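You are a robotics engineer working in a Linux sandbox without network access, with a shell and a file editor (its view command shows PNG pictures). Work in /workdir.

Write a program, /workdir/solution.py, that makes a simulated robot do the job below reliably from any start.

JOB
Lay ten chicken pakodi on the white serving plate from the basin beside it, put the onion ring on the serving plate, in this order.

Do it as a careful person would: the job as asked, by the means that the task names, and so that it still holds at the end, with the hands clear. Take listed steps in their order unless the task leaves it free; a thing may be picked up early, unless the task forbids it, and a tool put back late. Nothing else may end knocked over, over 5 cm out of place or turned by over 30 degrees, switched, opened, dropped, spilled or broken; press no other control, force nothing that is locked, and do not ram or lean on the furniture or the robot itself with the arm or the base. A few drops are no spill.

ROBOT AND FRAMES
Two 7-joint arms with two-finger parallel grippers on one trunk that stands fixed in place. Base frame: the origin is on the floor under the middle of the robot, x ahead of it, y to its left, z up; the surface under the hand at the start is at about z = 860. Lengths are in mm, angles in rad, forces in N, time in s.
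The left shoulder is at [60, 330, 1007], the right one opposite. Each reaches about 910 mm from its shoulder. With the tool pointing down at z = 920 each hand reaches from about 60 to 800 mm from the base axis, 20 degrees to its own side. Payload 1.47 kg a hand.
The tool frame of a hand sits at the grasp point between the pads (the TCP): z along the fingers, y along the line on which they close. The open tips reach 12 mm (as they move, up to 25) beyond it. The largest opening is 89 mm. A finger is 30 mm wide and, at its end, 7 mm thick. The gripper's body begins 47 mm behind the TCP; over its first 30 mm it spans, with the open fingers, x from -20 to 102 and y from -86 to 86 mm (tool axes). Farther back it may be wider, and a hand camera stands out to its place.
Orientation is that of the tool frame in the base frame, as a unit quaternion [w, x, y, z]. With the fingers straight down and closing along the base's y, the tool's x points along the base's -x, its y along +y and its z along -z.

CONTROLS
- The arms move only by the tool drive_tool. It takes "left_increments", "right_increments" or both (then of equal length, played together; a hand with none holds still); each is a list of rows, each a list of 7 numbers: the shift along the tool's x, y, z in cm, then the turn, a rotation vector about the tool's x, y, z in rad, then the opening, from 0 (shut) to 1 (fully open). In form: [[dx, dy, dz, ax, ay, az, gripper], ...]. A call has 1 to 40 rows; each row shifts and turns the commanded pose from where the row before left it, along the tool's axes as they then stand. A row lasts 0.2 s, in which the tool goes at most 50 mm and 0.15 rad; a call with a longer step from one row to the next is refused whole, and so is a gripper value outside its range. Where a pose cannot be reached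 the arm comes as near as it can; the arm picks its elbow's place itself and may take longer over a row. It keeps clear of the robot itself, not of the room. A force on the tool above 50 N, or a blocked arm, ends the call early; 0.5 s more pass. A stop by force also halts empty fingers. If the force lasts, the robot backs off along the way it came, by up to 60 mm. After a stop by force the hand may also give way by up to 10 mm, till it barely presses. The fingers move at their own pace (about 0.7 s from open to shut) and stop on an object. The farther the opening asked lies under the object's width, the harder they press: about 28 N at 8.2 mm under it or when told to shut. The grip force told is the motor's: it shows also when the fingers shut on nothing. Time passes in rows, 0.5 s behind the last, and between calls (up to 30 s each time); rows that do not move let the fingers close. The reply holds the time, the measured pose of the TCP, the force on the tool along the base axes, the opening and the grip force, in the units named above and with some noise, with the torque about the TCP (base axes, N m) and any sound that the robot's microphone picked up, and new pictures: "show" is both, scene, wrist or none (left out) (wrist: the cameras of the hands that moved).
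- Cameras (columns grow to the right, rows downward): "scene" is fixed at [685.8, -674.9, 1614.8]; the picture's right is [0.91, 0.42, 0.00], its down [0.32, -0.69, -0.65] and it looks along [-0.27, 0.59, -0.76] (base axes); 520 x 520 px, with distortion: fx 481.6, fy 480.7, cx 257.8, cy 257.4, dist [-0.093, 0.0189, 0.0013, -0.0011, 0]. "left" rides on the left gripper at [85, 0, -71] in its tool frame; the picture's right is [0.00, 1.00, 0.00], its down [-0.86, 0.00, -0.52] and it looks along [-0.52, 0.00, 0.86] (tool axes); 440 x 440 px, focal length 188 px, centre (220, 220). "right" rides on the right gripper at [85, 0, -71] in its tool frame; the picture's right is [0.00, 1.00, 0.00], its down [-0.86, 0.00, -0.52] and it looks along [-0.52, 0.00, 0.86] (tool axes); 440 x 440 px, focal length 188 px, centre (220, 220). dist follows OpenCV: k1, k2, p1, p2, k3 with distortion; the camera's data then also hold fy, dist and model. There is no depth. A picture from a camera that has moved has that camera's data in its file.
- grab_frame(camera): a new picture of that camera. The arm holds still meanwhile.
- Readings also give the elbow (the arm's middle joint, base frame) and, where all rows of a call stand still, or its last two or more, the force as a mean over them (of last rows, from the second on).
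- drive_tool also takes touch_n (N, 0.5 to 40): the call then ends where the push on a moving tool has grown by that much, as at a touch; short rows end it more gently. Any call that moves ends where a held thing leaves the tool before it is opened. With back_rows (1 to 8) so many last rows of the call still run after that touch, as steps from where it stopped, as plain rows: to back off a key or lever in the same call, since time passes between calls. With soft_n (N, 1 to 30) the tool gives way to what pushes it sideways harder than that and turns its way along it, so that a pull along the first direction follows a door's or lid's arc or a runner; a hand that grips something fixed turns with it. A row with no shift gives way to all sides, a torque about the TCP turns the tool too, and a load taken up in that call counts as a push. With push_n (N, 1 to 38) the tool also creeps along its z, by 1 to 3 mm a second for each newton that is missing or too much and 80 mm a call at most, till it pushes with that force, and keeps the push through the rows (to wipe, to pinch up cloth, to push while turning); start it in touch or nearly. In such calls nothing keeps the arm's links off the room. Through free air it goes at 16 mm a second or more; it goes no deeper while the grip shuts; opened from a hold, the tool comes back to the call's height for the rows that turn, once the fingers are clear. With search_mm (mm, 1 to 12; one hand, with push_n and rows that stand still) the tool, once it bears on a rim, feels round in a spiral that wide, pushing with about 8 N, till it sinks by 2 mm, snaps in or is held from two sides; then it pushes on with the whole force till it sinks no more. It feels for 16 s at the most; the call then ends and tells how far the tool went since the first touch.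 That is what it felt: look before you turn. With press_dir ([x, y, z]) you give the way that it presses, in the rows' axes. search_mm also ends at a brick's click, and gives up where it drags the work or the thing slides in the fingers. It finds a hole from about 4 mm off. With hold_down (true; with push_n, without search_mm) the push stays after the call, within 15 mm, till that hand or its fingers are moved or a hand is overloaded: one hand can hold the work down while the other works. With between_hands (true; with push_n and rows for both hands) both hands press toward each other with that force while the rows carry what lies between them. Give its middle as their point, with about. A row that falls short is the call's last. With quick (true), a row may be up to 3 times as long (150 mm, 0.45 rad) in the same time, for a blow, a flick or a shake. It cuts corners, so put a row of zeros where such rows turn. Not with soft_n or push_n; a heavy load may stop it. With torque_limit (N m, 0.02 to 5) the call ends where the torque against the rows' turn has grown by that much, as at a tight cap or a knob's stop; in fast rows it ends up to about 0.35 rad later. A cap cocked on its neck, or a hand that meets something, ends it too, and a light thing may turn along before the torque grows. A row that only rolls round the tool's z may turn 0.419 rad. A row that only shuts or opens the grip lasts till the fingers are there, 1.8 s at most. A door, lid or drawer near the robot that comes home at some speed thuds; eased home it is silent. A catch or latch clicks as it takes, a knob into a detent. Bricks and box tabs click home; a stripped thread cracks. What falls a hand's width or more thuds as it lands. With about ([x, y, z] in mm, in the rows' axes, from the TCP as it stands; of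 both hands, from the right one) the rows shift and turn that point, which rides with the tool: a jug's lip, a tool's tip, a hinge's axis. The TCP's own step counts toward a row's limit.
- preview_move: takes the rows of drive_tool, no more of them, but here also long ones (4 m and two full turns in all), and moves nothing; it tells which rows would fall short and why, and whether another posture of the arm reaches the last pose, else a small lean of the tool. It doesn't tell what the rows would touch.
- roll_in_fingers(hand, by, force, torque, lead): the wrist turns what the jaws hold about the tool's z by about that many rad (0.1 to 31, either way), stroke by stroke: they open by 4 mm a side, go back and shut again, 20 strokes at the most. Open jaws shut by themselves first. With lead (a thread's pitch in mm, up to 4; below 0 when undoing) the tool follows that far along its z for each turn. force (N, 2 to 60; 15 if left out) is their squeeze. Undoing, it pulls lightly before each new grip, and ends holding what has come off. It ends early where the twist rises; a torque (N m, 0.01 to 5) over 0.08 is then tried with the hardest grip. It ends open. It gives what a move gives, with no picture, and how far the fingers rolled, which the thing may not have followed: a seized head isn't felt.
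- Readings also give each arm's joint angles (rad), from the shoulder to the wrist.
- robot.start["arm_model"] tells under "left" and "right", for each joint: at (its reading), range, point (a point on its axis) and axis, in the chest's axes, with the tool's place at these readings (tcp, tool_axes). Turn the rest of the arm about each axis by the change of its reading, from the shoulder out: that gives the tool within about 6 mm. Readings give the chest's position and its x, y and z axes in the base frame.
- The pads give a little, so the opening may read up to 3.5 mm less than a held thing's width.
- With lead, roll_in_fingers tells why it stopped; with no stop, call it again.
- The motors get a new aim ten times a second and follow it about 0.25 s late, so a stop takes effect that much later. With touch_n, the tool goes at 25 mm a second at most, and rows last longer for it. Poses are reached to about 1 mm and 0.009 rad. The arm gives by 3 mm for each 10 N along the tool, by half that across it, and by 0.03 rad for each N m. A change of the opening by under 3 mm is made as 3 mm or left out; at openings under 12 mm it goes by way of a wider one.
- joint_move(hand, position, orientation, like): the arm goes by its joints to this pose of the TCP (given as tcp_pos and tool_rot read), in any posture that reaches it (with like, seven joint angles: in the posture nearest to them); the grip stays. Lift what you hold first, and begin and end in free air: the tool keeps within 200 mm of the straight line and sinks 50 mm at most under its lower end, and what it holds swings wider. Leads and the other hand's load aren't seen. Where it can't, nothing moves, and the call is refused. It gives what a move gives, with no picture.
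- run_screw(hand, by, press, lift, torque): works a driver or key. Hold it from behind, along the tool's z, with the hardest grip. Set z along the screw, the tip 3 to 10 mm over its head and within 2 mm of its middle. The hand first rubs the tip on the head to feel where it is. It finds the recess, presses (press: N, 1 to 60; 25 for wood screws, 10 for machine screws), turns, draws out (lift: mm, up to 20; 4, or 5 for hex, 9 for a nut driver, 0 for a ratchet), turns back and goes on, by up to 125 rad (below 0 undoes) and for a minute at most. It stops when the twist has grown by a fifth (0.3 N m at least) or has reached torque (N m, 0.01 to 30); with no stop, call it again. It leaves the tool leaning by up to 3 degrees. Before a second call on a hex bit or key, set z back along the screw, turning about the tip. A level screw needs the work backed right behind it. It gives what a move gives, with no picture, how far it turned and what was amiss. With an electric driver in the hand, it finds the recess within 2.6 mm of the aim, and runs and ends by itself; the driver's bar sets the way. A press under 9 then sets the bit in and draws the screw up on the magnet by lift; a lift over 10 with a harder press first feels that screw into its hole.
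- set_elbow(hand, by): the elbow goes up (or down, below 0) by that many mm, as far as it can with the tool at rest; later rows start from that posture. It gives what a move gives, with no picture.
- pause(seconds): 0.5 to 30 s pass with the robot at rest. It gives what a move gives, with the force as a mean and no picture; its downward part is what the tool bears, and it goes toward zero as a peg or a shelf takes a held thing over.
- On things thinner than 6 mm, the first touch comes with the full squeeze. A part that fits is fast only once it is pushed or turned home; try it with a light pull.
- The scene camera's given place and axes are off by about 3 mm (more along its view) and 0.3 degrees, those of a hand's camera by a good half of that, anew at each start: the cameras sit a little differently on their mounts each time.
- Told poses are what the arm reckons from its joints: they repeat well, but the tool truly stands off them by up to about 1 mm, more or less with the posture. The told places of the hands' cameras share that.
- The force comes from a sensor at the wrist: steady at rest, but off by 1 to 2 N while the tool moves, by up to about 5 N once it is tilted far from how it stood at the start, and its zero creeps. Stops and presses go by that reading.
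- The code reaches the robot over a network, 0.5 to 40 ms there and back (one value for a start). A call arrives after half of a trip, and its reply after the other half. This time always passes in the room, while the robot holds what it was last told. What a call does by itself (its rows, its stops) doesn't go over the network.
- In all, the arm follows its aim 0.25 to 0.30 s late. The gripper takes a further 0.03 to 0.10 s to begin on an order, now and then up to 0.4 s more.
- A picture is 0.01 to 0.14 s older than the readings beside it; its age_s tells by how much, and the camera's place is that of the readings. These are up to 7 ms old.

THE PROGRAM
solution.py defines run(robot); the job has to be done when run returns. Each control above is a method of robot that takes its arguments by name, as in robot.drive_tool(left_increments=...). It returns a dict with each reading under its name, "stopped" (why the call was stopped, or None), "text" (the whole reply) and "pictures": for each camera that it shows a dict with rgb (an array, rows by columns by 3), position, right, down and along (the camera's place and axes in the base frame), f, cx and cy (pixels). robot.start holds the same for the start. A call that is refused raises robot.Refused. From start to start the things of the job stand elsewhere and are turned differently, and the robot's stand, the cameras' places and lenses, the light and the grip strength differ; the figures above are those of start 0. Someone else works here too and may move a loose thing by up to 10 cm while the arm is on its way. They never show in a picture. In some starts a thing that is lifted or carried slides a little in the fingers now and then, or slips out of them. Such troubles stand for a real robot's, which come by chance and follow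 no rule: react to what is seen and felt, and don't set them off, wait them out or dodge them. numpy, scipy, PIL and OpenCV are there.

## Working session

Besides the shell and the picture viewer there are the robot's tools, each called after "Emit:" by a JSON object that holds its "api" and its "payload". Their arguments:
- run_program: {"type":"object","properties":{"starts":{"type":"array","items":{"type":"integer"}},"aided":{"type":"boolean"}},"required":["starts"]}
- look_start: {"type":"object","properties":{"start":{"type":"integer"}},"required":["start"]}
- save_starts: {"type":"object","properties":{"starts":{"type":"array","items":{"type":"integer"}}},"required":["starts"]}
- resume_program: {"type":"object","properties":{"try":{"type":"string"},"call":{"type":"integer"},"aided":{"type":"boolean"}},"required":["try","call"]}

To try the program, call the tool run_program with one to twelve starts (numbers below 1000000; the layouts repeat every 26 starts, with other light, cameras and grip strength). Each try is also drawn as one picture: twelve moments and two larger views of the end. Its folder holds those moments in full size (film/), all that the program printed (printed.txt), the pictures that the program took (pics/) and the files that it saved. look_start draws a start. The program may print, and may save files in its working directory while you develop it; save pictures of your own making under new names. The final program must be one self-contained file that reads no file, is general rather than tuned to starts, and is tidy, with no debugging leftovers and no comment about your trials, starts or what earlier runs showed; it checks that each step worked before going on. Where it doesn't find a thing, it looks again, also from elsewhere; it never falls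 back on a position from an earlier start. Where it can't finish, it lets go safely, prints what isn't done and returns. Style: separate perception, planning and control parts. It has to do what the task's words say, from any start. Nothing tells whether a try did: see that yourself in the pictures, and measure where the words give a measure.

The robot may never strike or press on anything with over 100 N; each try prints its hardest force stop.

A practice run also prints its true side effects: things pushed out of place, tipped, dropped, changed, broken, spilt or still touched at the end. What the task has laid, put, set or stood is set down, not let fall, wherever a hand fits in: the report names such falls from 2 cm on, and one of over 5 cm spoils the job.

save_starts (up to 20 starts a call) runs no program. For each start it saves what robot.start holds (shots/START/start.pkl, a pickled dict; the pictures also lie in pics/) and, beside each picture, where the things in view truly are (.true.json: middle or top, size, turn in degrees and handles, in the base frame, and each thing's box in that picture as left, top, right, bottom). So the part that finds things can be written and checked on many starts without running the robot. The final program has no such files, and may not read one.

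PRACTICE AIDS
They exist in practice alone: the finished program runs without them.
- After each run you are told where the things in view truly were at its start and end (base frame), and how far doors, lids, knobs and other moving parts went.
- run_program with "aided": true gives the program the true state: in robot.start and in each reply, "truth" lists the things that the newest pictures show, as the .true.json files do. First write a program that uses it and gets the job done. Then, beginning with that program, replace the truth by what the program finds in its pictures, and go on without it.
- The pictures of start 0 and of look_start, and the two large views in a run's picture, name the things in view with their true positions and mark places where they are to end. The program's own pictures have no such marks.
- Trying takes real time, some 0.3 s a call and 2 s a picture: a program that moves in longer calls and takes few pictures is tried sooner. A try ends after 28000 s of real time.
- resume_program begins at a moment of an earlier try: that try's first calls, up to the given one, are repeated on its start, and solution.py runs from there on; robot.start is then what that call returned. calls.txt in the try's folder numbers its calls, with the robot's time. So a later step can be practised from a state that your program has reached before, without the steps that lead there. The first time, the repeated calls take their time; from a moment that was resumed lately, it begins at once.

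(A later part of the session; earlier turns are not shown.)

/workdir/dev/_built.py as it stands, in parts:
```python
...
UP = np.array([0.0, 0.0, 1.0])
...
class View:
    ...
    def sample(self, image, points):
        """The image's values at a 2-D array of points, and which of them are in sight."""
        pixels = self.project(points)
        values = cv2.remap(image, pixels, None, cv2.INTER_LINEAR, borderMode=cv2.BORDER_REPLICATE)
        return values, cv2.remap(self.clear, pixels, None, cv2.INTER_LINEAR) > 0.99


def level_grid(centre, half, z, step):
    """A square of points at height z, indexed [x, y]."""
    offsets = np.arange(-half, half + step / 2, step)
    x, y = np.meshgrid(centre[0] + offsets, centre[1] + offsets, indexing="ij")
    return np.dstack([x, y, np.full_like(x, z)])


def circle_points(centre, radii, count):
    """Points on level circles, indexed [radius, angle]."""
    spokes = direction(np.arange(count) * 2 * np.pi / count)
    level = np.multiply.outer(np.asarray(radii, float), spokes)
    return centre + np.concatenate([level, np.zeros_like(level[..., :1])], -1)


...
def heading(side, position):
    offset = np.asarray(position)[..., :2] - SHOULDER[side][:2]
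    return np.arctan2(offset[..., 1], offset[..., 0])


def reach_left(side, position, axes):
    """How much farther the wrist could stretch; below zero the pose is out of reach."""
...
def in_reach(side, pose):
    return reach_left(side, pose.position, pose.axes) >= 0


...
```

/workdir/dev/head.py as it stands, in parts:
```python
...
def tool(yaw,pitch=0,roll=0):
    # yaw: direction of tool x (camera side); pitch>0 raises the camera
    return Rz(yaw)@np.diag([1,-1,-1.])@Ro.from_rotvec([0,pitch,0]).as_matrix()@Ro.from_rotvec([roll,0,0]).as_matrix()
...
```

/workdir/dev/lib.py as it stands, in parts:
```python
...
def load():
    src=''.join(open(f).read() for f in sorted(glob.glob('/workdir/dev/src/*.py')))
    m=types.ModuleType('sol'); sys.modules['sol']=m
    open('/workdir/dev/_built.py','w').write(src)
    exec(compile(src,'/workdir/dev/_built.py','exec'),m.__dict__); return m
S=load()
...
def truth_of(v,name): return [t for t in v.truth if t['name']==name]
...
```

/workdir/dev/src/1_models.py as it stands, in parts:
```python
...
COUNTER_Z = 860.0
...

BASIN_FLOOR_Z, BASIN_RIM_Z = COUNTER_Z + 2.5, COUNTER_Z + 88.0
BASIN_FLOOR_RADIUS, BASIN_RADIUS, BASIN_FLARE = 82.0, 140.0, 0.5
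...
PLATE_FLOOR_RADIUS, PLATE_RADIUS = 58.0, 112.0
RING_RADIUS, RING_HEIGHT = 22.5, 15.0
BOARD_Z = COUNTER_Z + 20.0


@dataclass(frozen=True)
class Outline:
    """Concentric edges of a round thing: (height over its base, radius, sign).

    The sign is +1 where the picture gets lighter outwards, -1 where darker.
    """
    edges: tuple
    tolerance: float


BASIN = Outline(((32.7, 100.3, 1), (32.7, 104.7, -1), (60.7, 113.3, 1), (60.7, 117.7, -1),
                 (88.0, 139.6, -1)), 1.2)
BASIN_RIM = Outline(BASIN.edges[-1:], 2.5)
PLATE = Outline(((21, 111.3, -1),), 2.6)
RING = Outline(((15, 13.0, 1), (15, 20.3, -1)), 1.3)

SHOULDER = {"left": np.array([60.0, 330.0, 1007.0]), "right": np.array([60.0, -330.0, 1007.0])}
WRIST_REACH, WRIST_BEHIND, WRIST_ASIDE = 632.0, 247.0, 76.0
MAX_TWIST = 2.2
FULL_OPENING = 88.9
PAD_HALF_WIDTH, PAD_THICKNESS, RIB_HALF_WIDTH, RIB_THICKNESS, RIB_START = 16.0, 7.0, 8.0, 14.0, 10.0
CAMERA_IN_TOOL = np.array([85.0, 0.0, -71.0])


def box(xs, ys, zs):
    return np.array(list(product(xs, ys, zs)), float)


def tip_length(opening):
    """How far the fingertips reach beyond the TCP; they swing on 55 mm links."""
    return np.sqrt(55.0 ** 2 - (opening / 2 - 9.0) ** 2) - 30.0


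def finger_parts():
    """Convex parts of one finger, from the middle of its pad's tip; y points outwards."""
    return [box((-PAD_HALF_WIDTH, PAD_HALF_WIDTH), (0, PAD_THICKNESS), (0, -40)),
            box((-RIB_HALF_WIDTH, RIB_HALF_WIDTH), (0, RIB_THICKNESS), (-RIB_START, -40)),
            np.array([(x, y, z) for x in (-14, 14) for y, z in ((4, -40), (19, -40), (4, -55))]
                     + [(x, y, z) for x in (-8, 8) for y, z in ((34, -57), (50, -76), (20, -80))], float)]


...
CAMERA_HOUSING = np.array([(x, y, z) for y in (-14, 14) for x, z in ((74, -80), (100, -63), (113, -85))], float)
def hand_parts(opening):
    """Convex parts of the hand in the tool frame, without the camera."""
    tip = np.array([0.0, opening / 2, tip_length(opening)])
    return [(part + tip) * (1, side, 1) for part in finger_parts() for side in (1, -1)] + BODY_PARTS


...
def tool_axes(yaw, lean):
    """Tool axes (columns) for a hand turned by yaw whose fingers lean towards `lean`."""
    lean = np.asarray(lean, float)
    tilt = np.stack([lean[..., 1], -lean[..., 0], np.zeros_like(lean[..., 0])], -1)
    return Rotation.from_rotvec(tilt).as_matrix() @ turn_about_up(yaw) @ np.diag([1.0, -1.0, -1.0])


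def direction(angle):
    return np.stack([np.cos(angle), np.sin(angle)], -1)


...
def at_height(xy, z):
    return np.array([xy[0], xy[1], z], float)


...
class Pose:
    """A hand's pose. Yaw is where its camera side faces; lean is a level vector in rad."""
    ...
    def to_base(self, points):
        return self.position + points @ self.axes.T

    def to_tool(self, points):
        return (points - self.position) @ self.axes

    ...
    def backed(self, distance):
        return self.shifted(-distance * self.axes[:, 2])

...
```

View /workdir/dev/a.png

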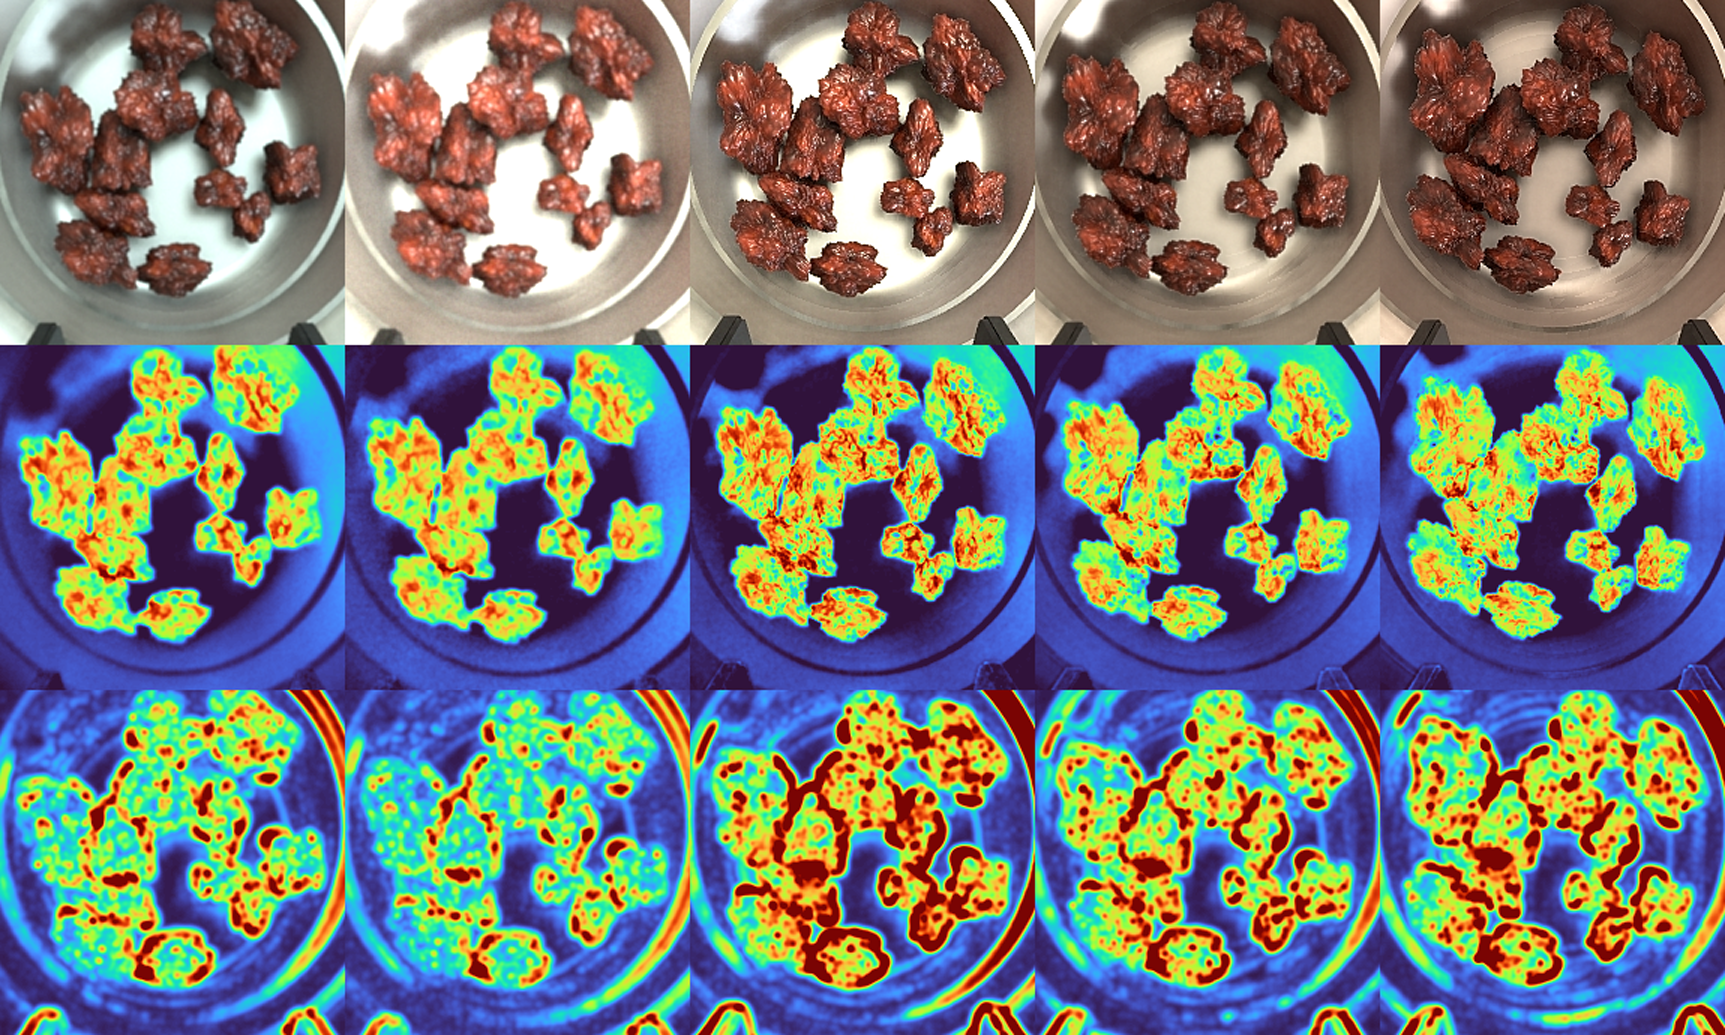

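```bash
cd /workdir && cat > dev/src/2b_pile.py <<'EOF'
def blur(image, sigma):
    return cv2.GaussianBlur(np.asarray(image, np.float32), (0, 0), sigma)


def masked_blur(image, mask, sigma):
    return blur(image * mask, sigma) / np.maximum(blur(mask, sigma), 1e-3)


def crust_features(view, centre):
    """Per pixel: redness above that of the dish round `centre`, and fine texture."""
    soft = blur(view.rgb, 0.7)
    redness = np.log((soft[..., 0] + 6) / (soft[..., 1:].mean(-1) + 6))
    values, seen = view.sample(redness, circle_points(centre + 10 * UP, np.arange(10, 100, 4), 60))
    light = np.log(view.rgb[..., 0] + 12)
    return np.dstack([redness - (np.percentile(values[seen], 15) if seen.any() else 0.0),
                      blur(light, 0.6) - blur(light, 2.5), light]).astype(np.float32)


def crust_mask(redness, allowed):
    """Where there is pakodi. The threshold rises where the steel mirrors something red."""
    background = blur(ndimage.grey_opening(blur(redness, 1.5), size=41), 6.0)
    mask = (redness > 0.3 + 0.55 * np.clip(background, 0.0, 0.35)) & allowed
    holes, _ = ndimage.label(~mask)
    mask |= np.bincount(holes.ravel())[holes] < 12
    return ndimage.binary_opening(mask, iterations=2)


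def sweep_heights(views, features, rays, mask, levels):
    """For each ray of the first view: the level at which the other views agree with it best."""
    def points_at(z):
        return views[0].position + rays * (z - views[0].position[2])

    def texture(values):
        return values[..., 1] / np.sqrt(blur(values[..., 1] ** 2, 2.0) + 0.03 ** 2)

    pattern = texture(views[0].sample(features[0], points_at(levels[0]))[0])
    scores = []
    for z in levels:
        matches, off_crust = [], 0.0
        for view, feature in zip(views[1:], features[1:]):
            values, seen = view.sample(feature, points_at(z))
            matches.append(masked_blur(pattern * texture(values) * seen, mask, 2.2))
            off_crust = off_crust + seen * np.clip((0.3 - values[..., 0]) / 0.2, 0.0, 1.0)
        scores.append(np.mean(matches, 0) - 0.5 * masked_blur(off_crust, mask, 1.0))
    scores = ndimage.gaussian_filter1d(np.array(scores), 0.8, axis=0, mode="nearest")
    heights, trust = levels[scores.argmax(0)], np.clip(scores.max(0), 0.02, 1.0) ** 2 * mask
    for _ in range(3):
        trend = masked_blur(heights, trust, 3.0)
        heights = np.where(abs(heights - trend) > 5.0, trend, heights)
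    return masked_blur(heights, trust + 0.01 * mask, 1.0), scores.max(0)


def split_hills(relief, mask, prominence):
    """Label the hills of `relief`; one that stands out by less than `prominence` joins its neighbour."""
    width, values = relief.shape[1], relief.ravel().tolist()
    parent = {}

    def root(cell):
        while parent[cell] != cell:
            parent[cell] = cell = parent[parent[cell]]
        return cell

    cells = np.flatnonzero(mask)
    for cell in cells[np.argsort(-relief.ravel()[cells])].tolist():
        higher = [other for other in (cell - 1, cell + 1, cell - width, cell + width) if other in parent]
        parent[cell] = root(max(higher, key=values.__getitem__)) if higher else cell
        for other in higher:
            low, high = sorted((root(cell), root(other)), key=values.__getitem__)
            if values[low] - values[cell] < prominence:
                parent[low] = high
    labels = np.zeros(relief.size, int)
    labels[cells] = np.unique([root(cell) for cell in cells.tolist()], return_inverse=True)[1] + 1
    return labels.reshape(relief.shape)


EOF
sed -i 's/            parent\[cell\] = cell = parent\[parent\[cell\]\]/            parent[cell] = parent[parent[cell]]\n            cell = parent[cell]/' dev/src/2b_pile.py
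cat > dev/t15.py <<'EOF'
import sys; sys.path.insert(0,'dev')
from lib import *
from scipy import ndimage
import time,os
D=pickle.load(open('dev/cache.pkl','rb'))
rows=[];C={}
for r,(V,b) in D.items():
    t=time.time()
    views=V[3:7]; F=[S.crust_features(v,b) for v in views]; main=views[0]
    grid=S.level_grid(b,105,882.,1.0); rays=(grid-main.position)/(882-main.position[2])
    val,seen=main.sample(F[0],grid)
    mask=S.crust_mask(val[...,0],seen&(np.linalg.norm(grid[...,:2]-b[:2],axis=-1)<104))
    h,sc=S.sweep_heights(views,F,rays,mask,np.arange(864,925,1.5))
    t1=time.time()-t
    dt=ndimage.distance_transform_edt(mask)
    light=val[...,2]
    relief=S.masked_blur(0.7*h+dt+10*light,mask,2.0)
    lab=S.split_hills(relief,mask,3.0)
    print(r,lab.max(),t1,time.time()-t)
    a=np.clip(main.sample(main.rgb,grid)[0][...,::-1]*1.5,0,255).astype(np.uint8)
    edge=(ndimage.maximum_filter(lab,2)!=ndimage.minimum_filter(lab,2)); a[edge]=(0,255,0)
    hh=cv2.applyColorMap(np.clip((h-860)*5*mask,0,255).astype(np.uint8),cv2.COLORMAP_TURBO)
    rr=cv2.applyColorMap(np.clip((relief-relief[mask].min())*5*mask,0,255).astype(np.uint8),cv2.COLORMAP_TURBO)
    for q in truth_of(main,'chicken pakodi'):
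        p=np.array(q['centre']); p=main.position+(p-main.position)*(882-main.position[2])/(p[2]-main.position[2])
        cv2.circle(hh,(int(p[1]-b[1]+105.5),int(p[0]-b[0]+105.5)),1,(255,255,255),-1)
    rows.append(np.vstack([a,hh,rr]))
cv2.imwrite('dev/a.png',cv2.resize(np.hstack(rows),None,fx=1.6,fy=1.6,interpolation=cv2.INTER_CUBIC))
EOF
python dev/t15.py
```

```text
008_start1 14 0.5304305553436279 0.5691413879394531
009_start2 15 0.4920234680175781 0.5299794673919678
009_start19 17 0.45816731452941895 0.4988279342651367
009_start22 17 0.4726889133453369 0.5083649158477783
009_start24 17 0.47719311714172363 0.5177693367004395
```

View /workdir/dev/a.png

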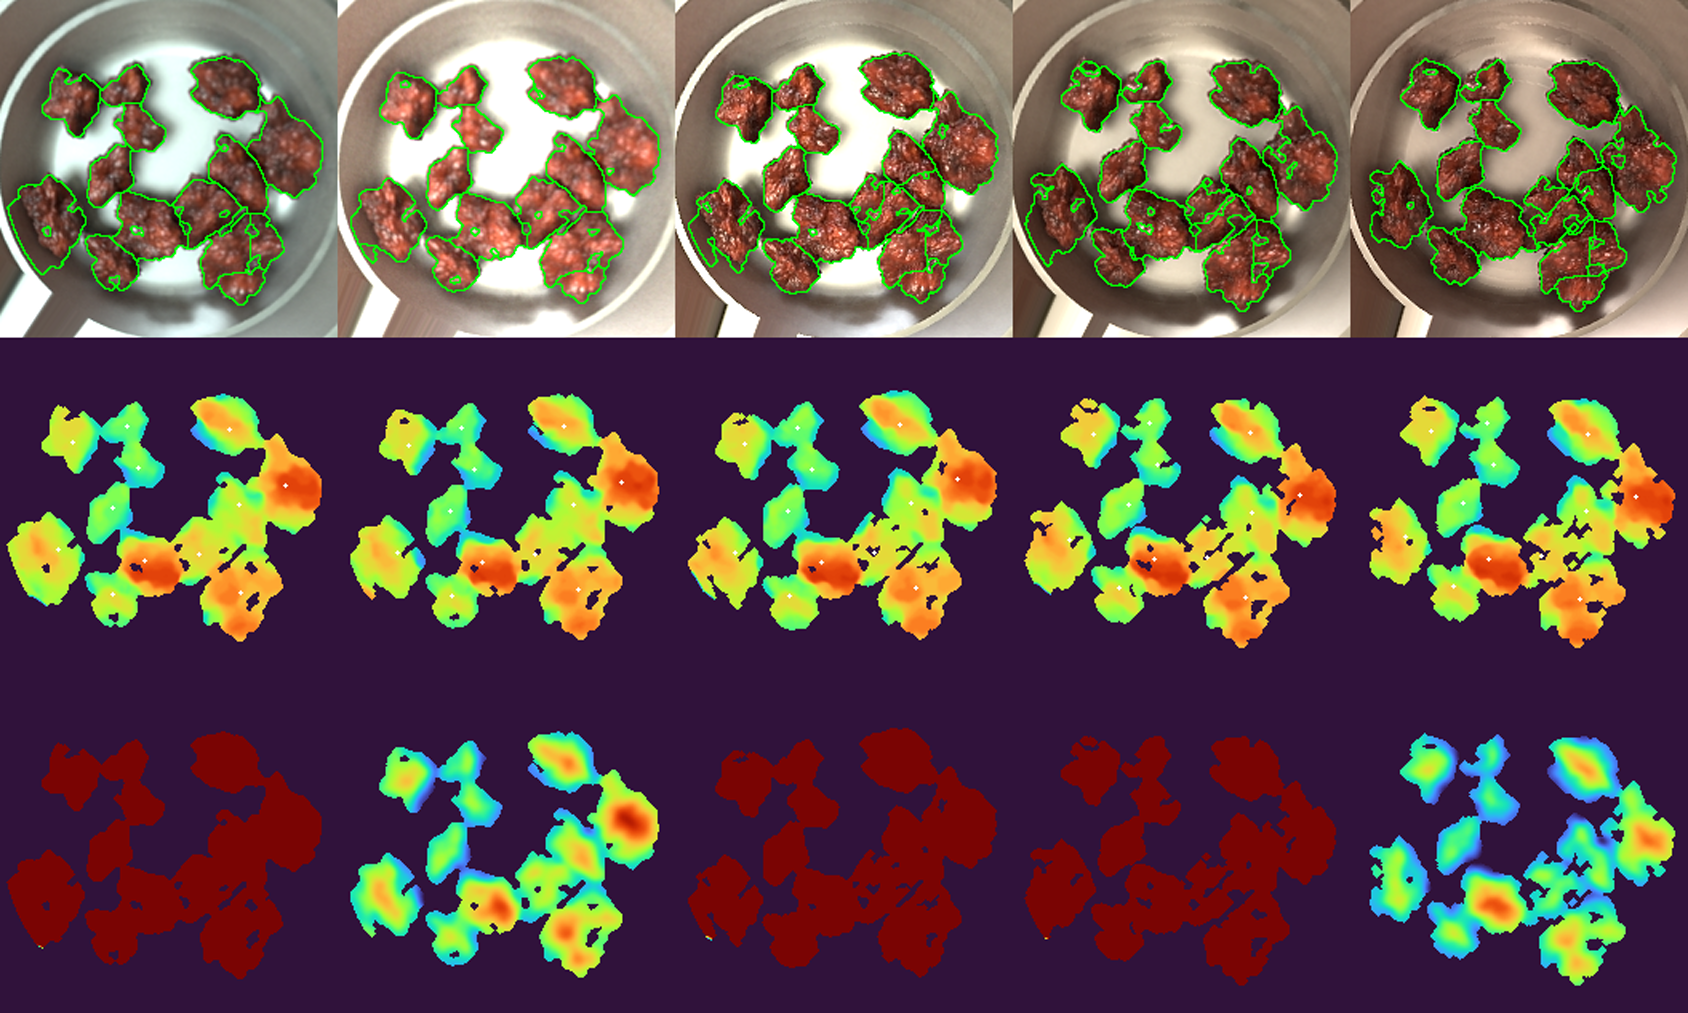

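```bash
cd /workdir && python - <<'EOF'
p='dev/src/2b_pile.py'; s=open(p).read()
a=s.index('def crust_mask'); b=s.index('def sweep_heights')
s=s[:a]+'''def crust_mask(features, allowed):
    """Where there is pakodi. The threshold rises where smooth steel mirrors something red."""
    redness, texture = features[..., 0], features[..., 1]
    smooth = (blur(texture ** 2, 1.5) < 0.028 ** 2) & (redness < 0.48)
    background = blur(redness * smooth, 5.0) / (blur(smooth, 5.0) + 0.005)
    mask = (redness > np.maximum(0.26, background + 0.14)) & allowed
    holes, _ = ndimage.label(~mask)
    mask |= np.bincount(holes.ravel())[holes] < 80
    return ndimage.binary_opening(mask, iterations=2)


'''+s[b:]
open(p,'w').write(s)
EOF
sed -i 's/S.crust_mask(val\[...,0\],/S.crust_mask(val,/; s/relief-relief\[mask\].min()/relief-np.percentile(relief[mask],1)/' dev/t15.py; python dev/t15.py
```

```text
008_start1 12 0.4998810291290283 0.5359320640563965
009_start2 12 0.45073914527893066 0.4870338439941406
009_start19 13 0.44528675079345703 0.48589229583740234
009_start22 12 0.4641590118408203 0.5054295063018799
009_start24 12 0.4518110752105713 0.4946713447570801
```

View /workdir/dev/a.png

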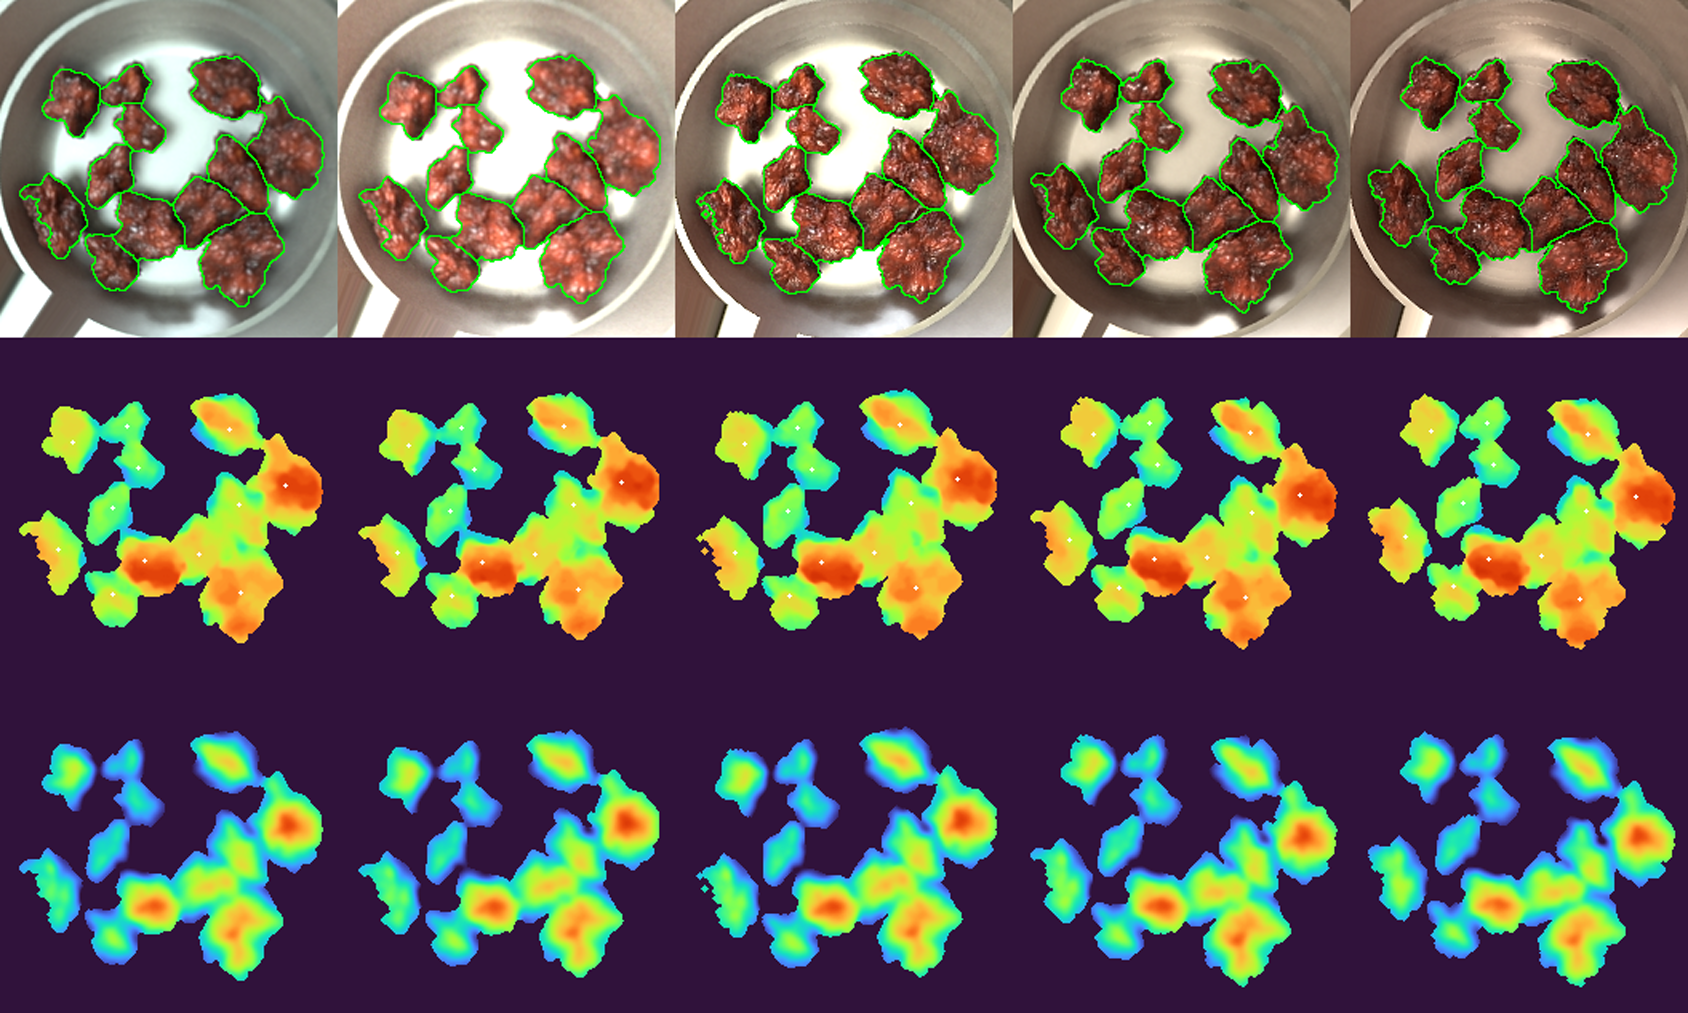

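```bash
cd /workdir && cat > dev/t16.py <<'EOF'
import sys; sys.path.insert(0,'dev')
from lib import *
from scipy import ndimage
from itertools import product
D=pickle.load(open('dev/cache.pkl','rb'))
cases=[]
for r,(V,b) in D.items():
  for idx in ([3,4,5,6],[3,5,6],[4,5,6],[5,3,4,6],[6,3,4,5],[2,4,5,6]):
    views=[V[i] for i in idx]; F=[S.crust_features(v,b) for v in views]; main=views[0]
    grid=S.level_grid(b,120,882.,1.0); rays=(grid-main.position)/(882-main.position[2])
    val,seen=main.sample(F[0],grid)
    mask=S.crust_mask(val,seen&(np.linalg.norm(grid[...,:2]-b[:2],axis=-1)<118))
    h,sc=S.sweep_heights(views,F,rays,mask,np.arange(864,925,1.5))
    T=[]
    for q in truth_of(V[3],'chicken pakodi'):
        p=np.array(q['centre']); p=main.position+(p-main.position)*(882-main.position[2])/(p[2]-main.position[2])
        T.append((int(p[0]-b[0]+120.5),int(p[1]-b[1]+120.5)))
    cases.append((len(idx),mask,h,val,T))
for wh,wd,wl,sg in product((0.5,1.0),(1.0,),(0,10,20),(1.5,2.5)):
    out=[]
    for pr in (1.5,2,3,4,5,6):
        under=over=0
        for n,mask,h,val,T in cases:
            lab=S.split_hills(S.masked_blur(wh*h+wd*ndimage.distance_transform_edt(mask)+wl*val[...,2],mask,sg),mask,pr)
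            a=np.bincount(lab.ravel()); got={lab[t] for t in T}
            under+=len(T)-len(got); over+=sum(1 for i in range(1,len(a)) if a[i]>150 and i not in got)
        out.append(f'{pr}:{under}/{over}')
    print(wh,wd,wl,sg,out,flush=True)
EOF
python dev/t16.py
```

```text
0.5 1.0 0 1.5 ['1.5:38/0', '2:53/0', '3:62/0', '4:66/0', '5:73/0', '6:98/0']
0.5 1.0 0 2.5 ['1.5:52/0', '2:58/0', '3:63/0', '4:70/0', '5:92/0', '6:117/0']
0.5 1.0 10 1.5 ['1.5:0/114', '2:0/64', '3:0/14', '4:0/5', '5:2/0', '6:14/0']
0.5 1.0 10 2.5 ['1.5:0/15', '2:1/5', '3:3/0', '4:6/0', '5:23/0', '6:39/0']
0.5 1.0 20 1.5 ['1.5:0/329', '2:0/248', '3:0/164', '4:0/120', '5:0/66', '6:0/31']
0.5 1.0 20 2.5 ['1.5:0/134', '2:0/102', '3:0/52', '4:0/17', '5:0/3', '6:0/0']
1.0 1.0 0 1.5 ['1.5:21/2', '2:33/1', '3:47/1', '4:59/1', '5:69/1', '6:78/0']
1.0 1.0 0 2.5 ['1.5:34/1', '2:40/1', '3:57/1', '4:66/1', '5:73/0', '6:88/0']
1.0 1.0 10 1.5 ['1.5:0/110', '2:0/73', '3:0/19', '4:0/4', '5:2/1', '6:4/1']
1.0 1.0 10 2.5 ['1.5:0/6', '2:1/1', '3:2/1', '4:4/1', '5:6/1', '6:22/1']
1.0 1.0 20 1.5 ['1.5:0/319', '2:0/260', '3:0/172', '4:0/119', '5:0/67', '6:0/31']
1.0 1.0 20 2.5 ['1.5:0/136', '2:0/109', '3:0/46', '4:0/11', '5:0/1', '6:0/1']
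```

```bash
cd /workdir && cat >> dev/src/2b_pile.py <<'EOF'
def find_pieces(views, dish):
    """The pakodi in a dish, as the first view shows them; the other views give their heights."""
    main = views[0]
    features = [crust_features(view, dish.base) for view in views]
    grid = level_grid(dish.base, dish.pile_radius + 18, dish.floor + 20, 1.0)
    rays = (grid - main.position) / (grid[..., 2:] - main.position[2])
    values, seen = main.sample(features[0], grid)
    mask = crust_mask(values, seen & dish.shows_inside(main.position, grid))
    if not mask.any():
        return []
    heights, _ = sweep_heights(views, features, rays, mask, dish.floor + np.arange(2.0, 66.0, 1.5))
    points = main.position + rays * (heights - main.position[2])[..., None]
    relief = 0.8 * (heights - dish.floor) + ndimage.distance_transform_edt(mask) + 18 * values[..., 2]
    labels = split_hills(masked_blur(relief, mask, 2.5), mask, 5.0)
    surfaces = [points[labels == label] for label in range(1, labels.max() + 1)]
    return [Piece.from_surface(surface, dish) for surface in surfaces if len(surface) > SMALLEST_PIECE]


def still_there(view, piece, dish):
    """Whether the view shows crust where the piece was found."""
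    redness, seen = view.sample(crust_features(view, dish.base)[..., 0], piece.surface[None])
    return seen.mean() > 0.4 and np.mean(redness[seen] > 0.26) > 0.88


EOF
python - <<'EOF'
p='/workdir/dev/src/1_models.py'; s=open(p).read()
a=s.index('BASIN_FLOOR_Z, BASIN_RIM_Z'); b=s.index('RING_RADIUS, RING_HEIGHT')
s=s[:a]+s[b:]
s=s.replace('BOARD_Z = COUNTER_Z + 20.0\n','BOARD_Z = COUNTER_Z + 20.0\nSMALLEST_PIECE = 200\n')
s+='''@dataclass(frozen=True)
class Dish:
    """A round dish on the counter: a flat floor, then a straight slope up to the rim."""
    base: np.ndarray
    floor: float
    floor_radius: float
    slope: float
    rim: float
    radius: float
    pile_radius: float

    @classmethod
    def basin(cls, base):
        return cls(at_height(base, COUNTER_Z), COUNTER_Z + 2.5, 82.0, 2.0, COUNTER_Z + 88.0, 140.0, 100.0)

    @classmethod
    def plate(cls, base):
        return cls(at_height(base, COUNTER_Z), COUNTER_Z + 4.5, 58.0, 0.33, COUNTER_Z + 22.0, 112.0, 108.0)

    def distance(self, points):
        return np.linalg.norm(points[..., :2] - self.base[:2], axis=-1)

    def height(self, points):
        """The height of the dish's inside under the points."""
        return np.minimum(self.floor + self.slope * np.maximum(self.distance(points) - self.floor_radius, 0), self.rim)

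    def clearance(self, points):
        distance, z = self.distance(points), points[..., 2]
        side = (z - self.floor - self.slope * (distance - self.floor_radius)) / np.hypot(1.0, self.slope)
        return np.maximum(np.minimum(side, z - self.floor), np.maximum(z - self.rim, distance - self.radius))

    def shows_inside(self, eye, points):
        """Whether the lines of sight from `eye` through the points pass within the rim."""
        at_rim = eye + (points - eye) * (self.rim - eye[2]) / (points[..., 2:] - eye[2])
        return (self.distance(at_rim) < self.radius - 3.0) & (self.distance(points) < self.pile_radius + 17.0)


@dataclass(frozen=True, eq=False)
class Piece:
    """A pakodi: the upper surface that was seen, and a convex body with that surface mirrored below."""
    surface: np.ndarray
    centre: np.ndarray
    body: np.ndarray

    @classmethod
    def from_surface(cls, surface, dish):
        top = np.percentile(surface[:, 2], 97)
        centre = at_height(surface.mean(0), max((top + dish.floor) / 2, top - 22.0))
        upper = np.column_stack([surface[:, :2], np.clip(surface[:, 2], centre[2] + 1.0, top + 2.0)]) - centre
        body = np.vstack([upper, upper * (1, 1, -1)])
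        return cls(surface, centre, body[ConvexHull(body, qhull_options="QJ").vertices])


'''
open(p,'w').write(s)
EOF
cat > dev/src/3b_grasp.py <<'EOF'
class Surroundings:
    """What the hand has to keep clear of near `centre`: the counter, the dishes and loose things."""

    HALF, CELL = 135.0, np.array([1.25, 1.25, 2.0])

    def __init__(self, dishes, centre, surfaces):
        self.dishes = dishes
        self.corner = at_height(centre[:2] - self.HALF, COUNTER_Z)
        self.shape = np.ceil(np.array([2 * self.HALF, 2 * self.HALF, 84.0]) / self.CELL).astype(int)
        tops = np.full(self.shape[:2], -1)
        for surface in surfaces:
            x, y, z = self.cells(surface)
            np.maximum.at(tops, (x, y), z)
        free = np.arange(self.shape[2]) > ndimage.grey_closing(tops, 3)[..., None]
        self.gaps = ndimage.distance_transform_edt(free, self.CELL) if not free.all() else free * 99.0

    def cells(self, points):
        cells = np.clip(np.rint((points - self.corner) / self.CELL).astype(int), 0, self.shape - 1)
        return tuple(np.moveaxis(cells, -1, 0))

    def from_things(self, points):
        return self.gaps[self.cells(points)]

    def from_dishes(self, points):
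        return np.minimum.reduce([points[..., 2] - COUNTER_Z] + [dish.clearance(points) for dish in self.dishes])

    def hand_is_clear(self, pose, opening):
        """Whether the hand behind its fingertips has room at the pose and on its way out."""
        probes = hand_probes(opening)
        points = np.vstack([pose.backed(back).to_base(probes) for back in np.linspace(0, APPROACH, 7)])
        return self.from_dishes(points).min() > 5.0 and self.from_things(points).min() > 3.0


def hand_probes(opening):
    """Points along the edges of the hand's parts behind the fingers' thin ends."""
    shares = np.linspace(0, 1, 4)[:, None, None, None]
    points = np.vstack([(part[:, None] * shares + part * (1 - shares)).reshape(-1, 3)
                        for part in hand_parts(opening) + [CAMERA_HOUSING]])
    return points[points[:, 2] < -15.0]


def finger_probes(openings):
    """Points on the thin ends of both fingers, from midway between the tips: [opening, point]."""
    one = np.vstack([box(np.linspace(-PAD_HALF_WIDTH, PAD_HALF_WIDTH, 5), (0, PAD_THICKNESS), (0,)),
                     box((-PAD_HALF_WIDTH, PAD_HALF_WIDTH), (0, PAD_THICKNESS), (-12, -26)),
                     box((-RIB_HALF_WIDTH, 0, RIB_HALF_WIDTH), (RIB_THICKNESS,), (-RIB_START, -24)),
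                     box((0,), (0,), (-12, -26))])
    one = one + np.multiply.outer(openings / 2, (0, 1, 0))[..., None, :]
    return np.concatenate([one, one * (1, -1, 1)], -2)


def rotated(axes, points):
    """Rows of points [n, point] given along axes [n], as offsets in the base frame."""
    return points @ np.swapaxes(axes, -1, -2)


def usable_yaws(side, position, yaw, period):
    """The yaws, `period` apart from the given one, that the wrist allows; the easiest first."""
    facing = heading(side, position)
    twists = (yaw - facing) % period + period * np.arange(-2, 1)
    return [facing + twist for twist in sorted(twists, key=abs) if abs(twist) <= MAX_TWIST]


@dataclass(frozen=True)
class Grasp:
    piece: Piece
    pose: Pose
    opening: float
    width: float
    score: float

    @property
    def load(self):
        """The piece's body in the tool frame."""
        return self.pose.to_tool(self.piece.centre + self.piece.body)


def grasp_attitudes():
    leans = [np.zeros(2)] + [size * direction(angle) for size in (0.15, 0.3, 0.45, 0.6)
                             for angle in np.arange(12) * np.pi / 6]
    yaws, leans = (np.array(column) for column in zip(*product(np.arange(18) * np.pi / 18, leans)))
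    return yaws, leans, tool_axes(yaws, leans)


def jaw_contacts(body, axes):
    """For each attitude: where the two jaws would meet the body, as [attitude, jaw, xyz] along the tool."""
    local = body @ axes
    contacts = []
    for jaw in (1, -1):
        outmost = (jaw * local[..., 1]).max(1)
        weights = np.exp((jaw * local[..., 1] - outmost[:, None]) / 2.0)
        contact = (weights[..., None] * local).sum(1) / weights.sum(1)[:, None]
        contact[:, 1] = jaw * outmost
        contacts.append(contact)
    return np.stack(contacts, 1)


def piece_grasps(side, piece, room, least_gap):
    """Grasps whose fingers fit round the piece, best first. Only the fingers are checked here."""
    yaws, leans, axes = grasp_attitudes()
    contacts = jaw_contacts(piece.body, axes)
    widths = contacts[:, 0, 1] - contacts[:, 1, 1]
    skews = abs(contacts[:, 0, 0] - contacts[:, 1, 0]) / widths
    pitches, rolls = abs(axes[:, 2, 0]), abs(axes[:, 2, 1])
    sound = (widths < 62) & (skews < 0.5) & (rolls < 0.36) & (reach_left(side, piece.centre - 10 * axes[..., 2], axes) > -8)
    options = np.array(list(product(np.flatnonzero(sound), (-12, -6, 0, 6, 12), (2.5, 4.0, 5.5), (3.0, 5.5, 8.0, 11.0))))
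    if not len(options):
        return
    index, slides, gaps, depths = options[:, 0].astype(int), *options[:, 1:].T
    openings = widths[index] + 2 * gaps
    off_pad = abs(contacts[index, :, 0] - slides[:, None]).max(1)
    between = np.column_stack([slides, contacts[index, :, 1].mean(1), depths])
    tips = piece.centre + rotated(axes[index], between[:, None])[:, 0]
    positions = tips - tip_length(widths[index])[:, None] * axes[index, :, 2]
    points = tips[:, None] + rotated(axes[index], finger_probes(openings))
    from_things, from_dishes = room.from_things(points).min(1), room.from_dishes(points).min(1)
    scores = (np.minimum(from_things, 5.0) + 0.6 * np.minimum(from_dishes, 4.0) + 0.6 * np.minimum(depths, 9.0)
              - 0.15 * off_pad - 0.1 * abs(slides) - 0.1 * gaps
              - (6 * skews + 3 * pitches + 7 * rolls + 0.08 * widths)[index] - len(piece.surface) / 700)
    fits = ((from_things >= least_gap) & (from_dishes > 1.8) & (off_pad < 16)
            & (reach_left(side, positions, axes[index]) > 0))
    for i in np.flatnonzero(fits)[np.argsort(-scores[fits])][:60]:
        for yaw in usable_yaws(side, positions[i], yaws[index[i]], np.pi):
            yield Grasp(piece, Pose(positions[i], yaw, leans[index[i]]), openings[i], widths[index[i]], scores[i])


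def takes_only_its_piece(grasp, pieces):
    others = [piece.surface for piece in pieces if piece is not grasp.piece]
    local = grasp.pose.to_tool(np.vstack(others)) if others else np.zeros((0, 3))
    between = ((abs(local[:, 0]) < PAD_HALF_WIDTH) & (abs(local[:, 1]) < grasp.opening / 2)
               & (local[:, 2] < tip_length(grasp.opening)))
    return between.sum() < 25


def plan_grasp(side, pieces, room, failed):
    """The best grasp among the pieces; those like the `failed` ones come last."""
    def handicap(grasp):
        return sum(2.0 + 4.0 * (abs(np.sin(old.pose.yaw - grasp.pose.yaw)) < 0.3) for old in failed
                   if np.linalg.norm(old.piece.centre - grasp.piece.centre) < 10.0)

    for least_gap in (1.7, 0.1):
        grasps = [grasp for piece in pieces for grasp in piece_grasps(side, piece, room, least_gap)]
        for grasp in sorted(grasps, key=lambda grasp: handicap(grasp) - grasp.score):
            if (in_reach(side, grasp.pose.backed(APPROACH)) and takes_only_its_piece(grasp, pieces)
                    and room.hand_is_clear(grasp.pose, grasp.opening)):
                return grasp
    return None


EOF
sed -i 's/^MAX_TWIST = 2.2/MAX_TWIST = 2.2\nAPPROACH = 60.0/' dev/src/1_models.py
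cat > dev/t17.py <<'EOF'
import sys; sys.path.insert(0,'dev')
from lib import *
import time
D=pickle.load(open('dev/cache.pkl','rb'))
def draw(im,base,pieces,g,sc=2):
    def px(p): return np.rint(np.stack([(base[1]-p[...,1])*sc+im.shape[1]/2,(base[0]-p[...,0])*sc+im.shape[0]/2],-1)).astype(np.int32)
    for p in pieces:
        q=px(p.surface); col=cv2.applyColorMap(np.clip((p.surface[:,2]-860)*5,0,255).astype(np.uint8)[:,None],cv2.COLORMAP_TURBO)[:,0]
        for a,c in zip(q,col): cv2.circle(im,tuple(a.tolist()),1,c.tolist(),-1)
    cv2.circle(im,(im.shape[1]//2,im.shape[0]//2),int(82*sc),(128,128,128),1)
    if g is not None:
        for s in (1,-1):
            t=S.tip_length(g.opening); c=np.array([(-16,g.opening/2,t),(16,g.opening/2,t),(16,g.opening/2+7,t),(-16,g.opening/2+7,t)])*(1,s,1)
            cv2.polylines(im,[px(g.pose.to_base(c))],True,(255,255,255),1)
        cv2.line(im,tuple(px(g.pose.position).tolist()),tuple(px(g.pose.backed(60).position).tolist()),(255,0,255),1)
if __name__=='__main__':
  ims=[]
  for r in sys.argv[1:]:
    V,b=D[r]; basin=S.Dish.basin(b); plate=S.Dish.plate(b+(20,280,0))
    t=time.time(); pieces=S.find_pieces(V[3:7],basin); print(r,len(pieces),time.time()-t)
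    T=truth_of(V[3],'chicken pakodi')
    for p in pieces:
        q=min(T,key=lambda q:np.linalg.norm(q['centre']-p.centre)); 
        if r==sys.argv[1]: print('  ',(p.centre-q['centre']).round(1),q['size'],q['tilt'],len(p.surface),len(p.body))
    while len(pieces)>0:
        t=time.time(); room=S.Surroundings([basin,plate],b,[p.surface for p in pieces]); t1=time.time()-t
        g=S.plan_grasp('left',pieces,room,[])
        im=np.zeros((270,270,3),np.uint8); draw(im,b,pieces,g,1.3); ims.append(im)
        if g is None: print('none',len(pieces)); break
        pts=g.pose.to_base(S.finger_probes(np.array([g.opening]))[0]+(0,0,S.tip_length(g.width)))
        print(len(pieces),'score %.1f w %.0f open %.0f twist %.2f lean %.2f pitch %.2f roll %.2f gap %.1f dish %.1f'%(g.score,g.width,g.opening,g.pose.yaw-S.heading('left',g.pose.position),np.linalg.norm(g.pose.lean),g.pose.axes[2,0],g.pose.axes[2,1],room.from_things(pts).min(),room.from_dishes(pts).min()),(g.pose.to_tool(g.piece.centre)-(0,0,S.tip_length(g.width))).round(0),'t %.1f %.1f'%(t1,time.time()-t))
        pieces=[p for p in pieces if p is not g.piece]
    while len(ims)%6: ims.append(np.zeros_like(ims[0]))
  cv2.imwrite('dev/a.png',np.vstack([np.hstack(ims[i:i+6]) for i in range(0,len(ims),6)]))
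EOF
python dev/t17.py 009_start19 008_start1
```

```text
009_start19 12 0.7753796577453613
   [ 1.1  1.1 -1.4] [36.0, 26.0, 26.0] 8 594 136
   [ 0.7 -3.2  3.3] [63.0, 42.0, 38.0] 47 1418 210
   [ 0.8  3.  -2. ] [46.0, 36.0, 31.0] 144 1041 160
   [ 0.3  1.5 -1.6] [36.0, 27.0, 24.0] 61 651 160
   [ 2.2 -2.4 -2.4] [68.0, 43.0, 39.0] 95 1940 254
   [ 3.5 -1.4  2.3] [58.0, 41.0, 31.0] 41 1155 222
   [3.2 0.1 0.9] [42.0, 33.0, 27.0] 34 822 206
   [-6.   3.3  1.7] [52.0, 41.0, 32.0] 24 1240 94
   [-0.1  3.3  0. ] [58.0, 36.0, 34.0] 47 1457 212
   [ 0.8  2.9 -0.8] [52.0, 34.0, 29.0] 143 1187 184
   [-1.  -1.  -2.3] [63.0, 41.0, 37.0] 170 1975 284
   [ 1.5  2.  -0.1] [46.0, 32.0, 30.0] 16 799 211
none 12
008_start1 12 0.6271297931671143
none 12
```

View /workdir/dev/a.png

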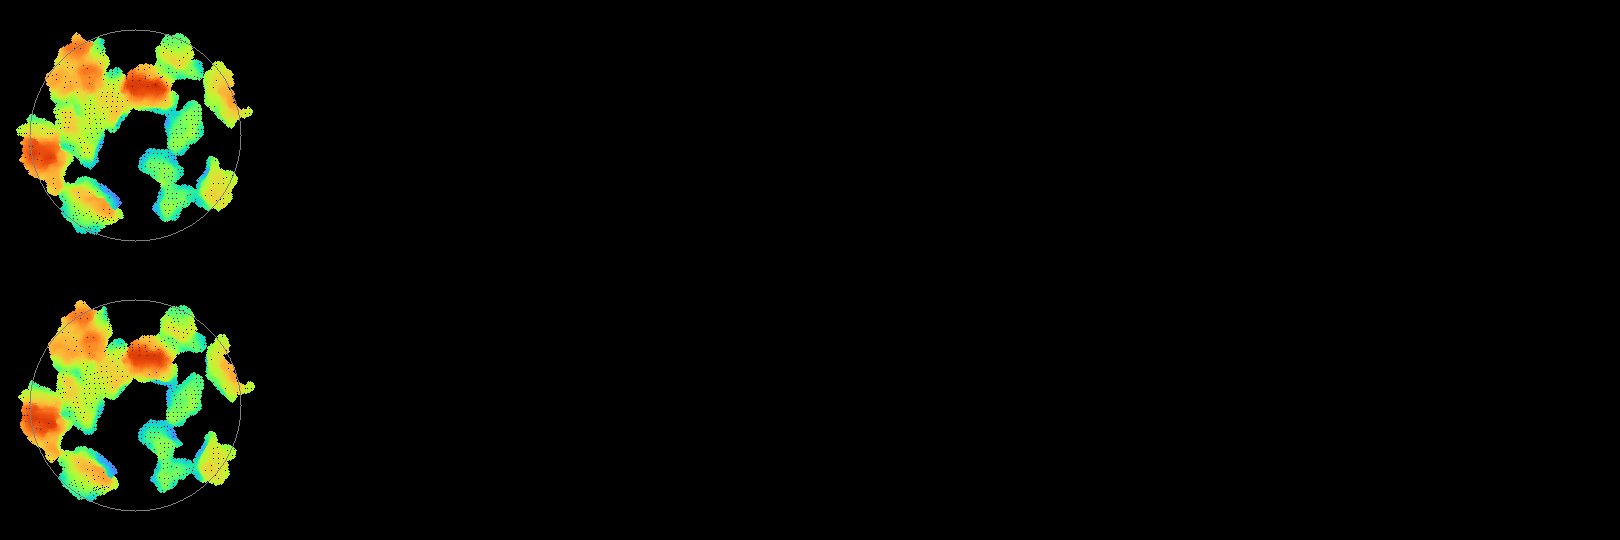

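```bash
cd /workdir && cat > dev/t18.py <<'EOF'
import sys; sys.path.insert(0,'dev')
from lib import *
D=pickle.load(open('dev/cache.pkl','rb'))
V,b=D['009_start19']; basin=S.Dish.basin(b); plate=S.Dish.plate(b+(20,280,0))
pieces=S.find_pieces(V[3:7],basin); room=S.Surroundings([basin,plate],b,[p.surface for p in pieces])
for p in pieces:
    G=list(S.piece_grasps('left',p,room,1.7))
    print(len(G),sum(S.in_reach('left',g.pose.backed(60)) for g in G),sum(S.takes_only_its_piece(g,pieces) for g in G),sum(room.hand_is_clear(g.pose,g.opening) for g in G))
    if G:
        g=G[0]; pr=S.hand_probes(g.opening); P=g.pose.to_base(pr); print('   ',g.pose,room.from_dishes(P).min(),room.from_things(P).min(),pr[room.from_things(P).argmin()],pr[room.from_dishes(P).argmin()])
EOF
python dev/t18.py
```

```text
0 0 0 0
0 0 0 0
4 4 4 0
    Pose(position=array([557.49201538,  46.41549   , 901.20782378]), yaw=np.float64(1.0471975511965976), lean=array([0.3       , 0.51961524])) -11.628086062902936 23.11114449783913 [-16.         -24.26456379 -17.16068611] [-22.  52. -47.]
3 3 0 3
    Pose(position=array([585.91600054,  86.4828261 , 894.28642952]), yaw=np.float64(-0.3490658503988661), lean=array([-0.075     , -0.12990381])) 22.536520335027266 10.383279828647593 [ 14.         -38.71923133 -16.05467509] [108.66666667  14.         -77.66666667]
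0 0 0 0
0 0 0 0
0 0 0 0
0 0 0 0
14 13 2 4
    Pose(position=array([630.00216712, 104.75824366, 902.51302244]), yaw=np.float64(-1.7453292519943295), lean=array([ 0.225     , -0.38971143])) 34.37195364175234 15.38262006291516 [-16.          25.94451566 -17.67521248] [-14.         -44.94451566 -17.67521248]
0 0 0 0
0 0 0 0
0 0 0 0
```

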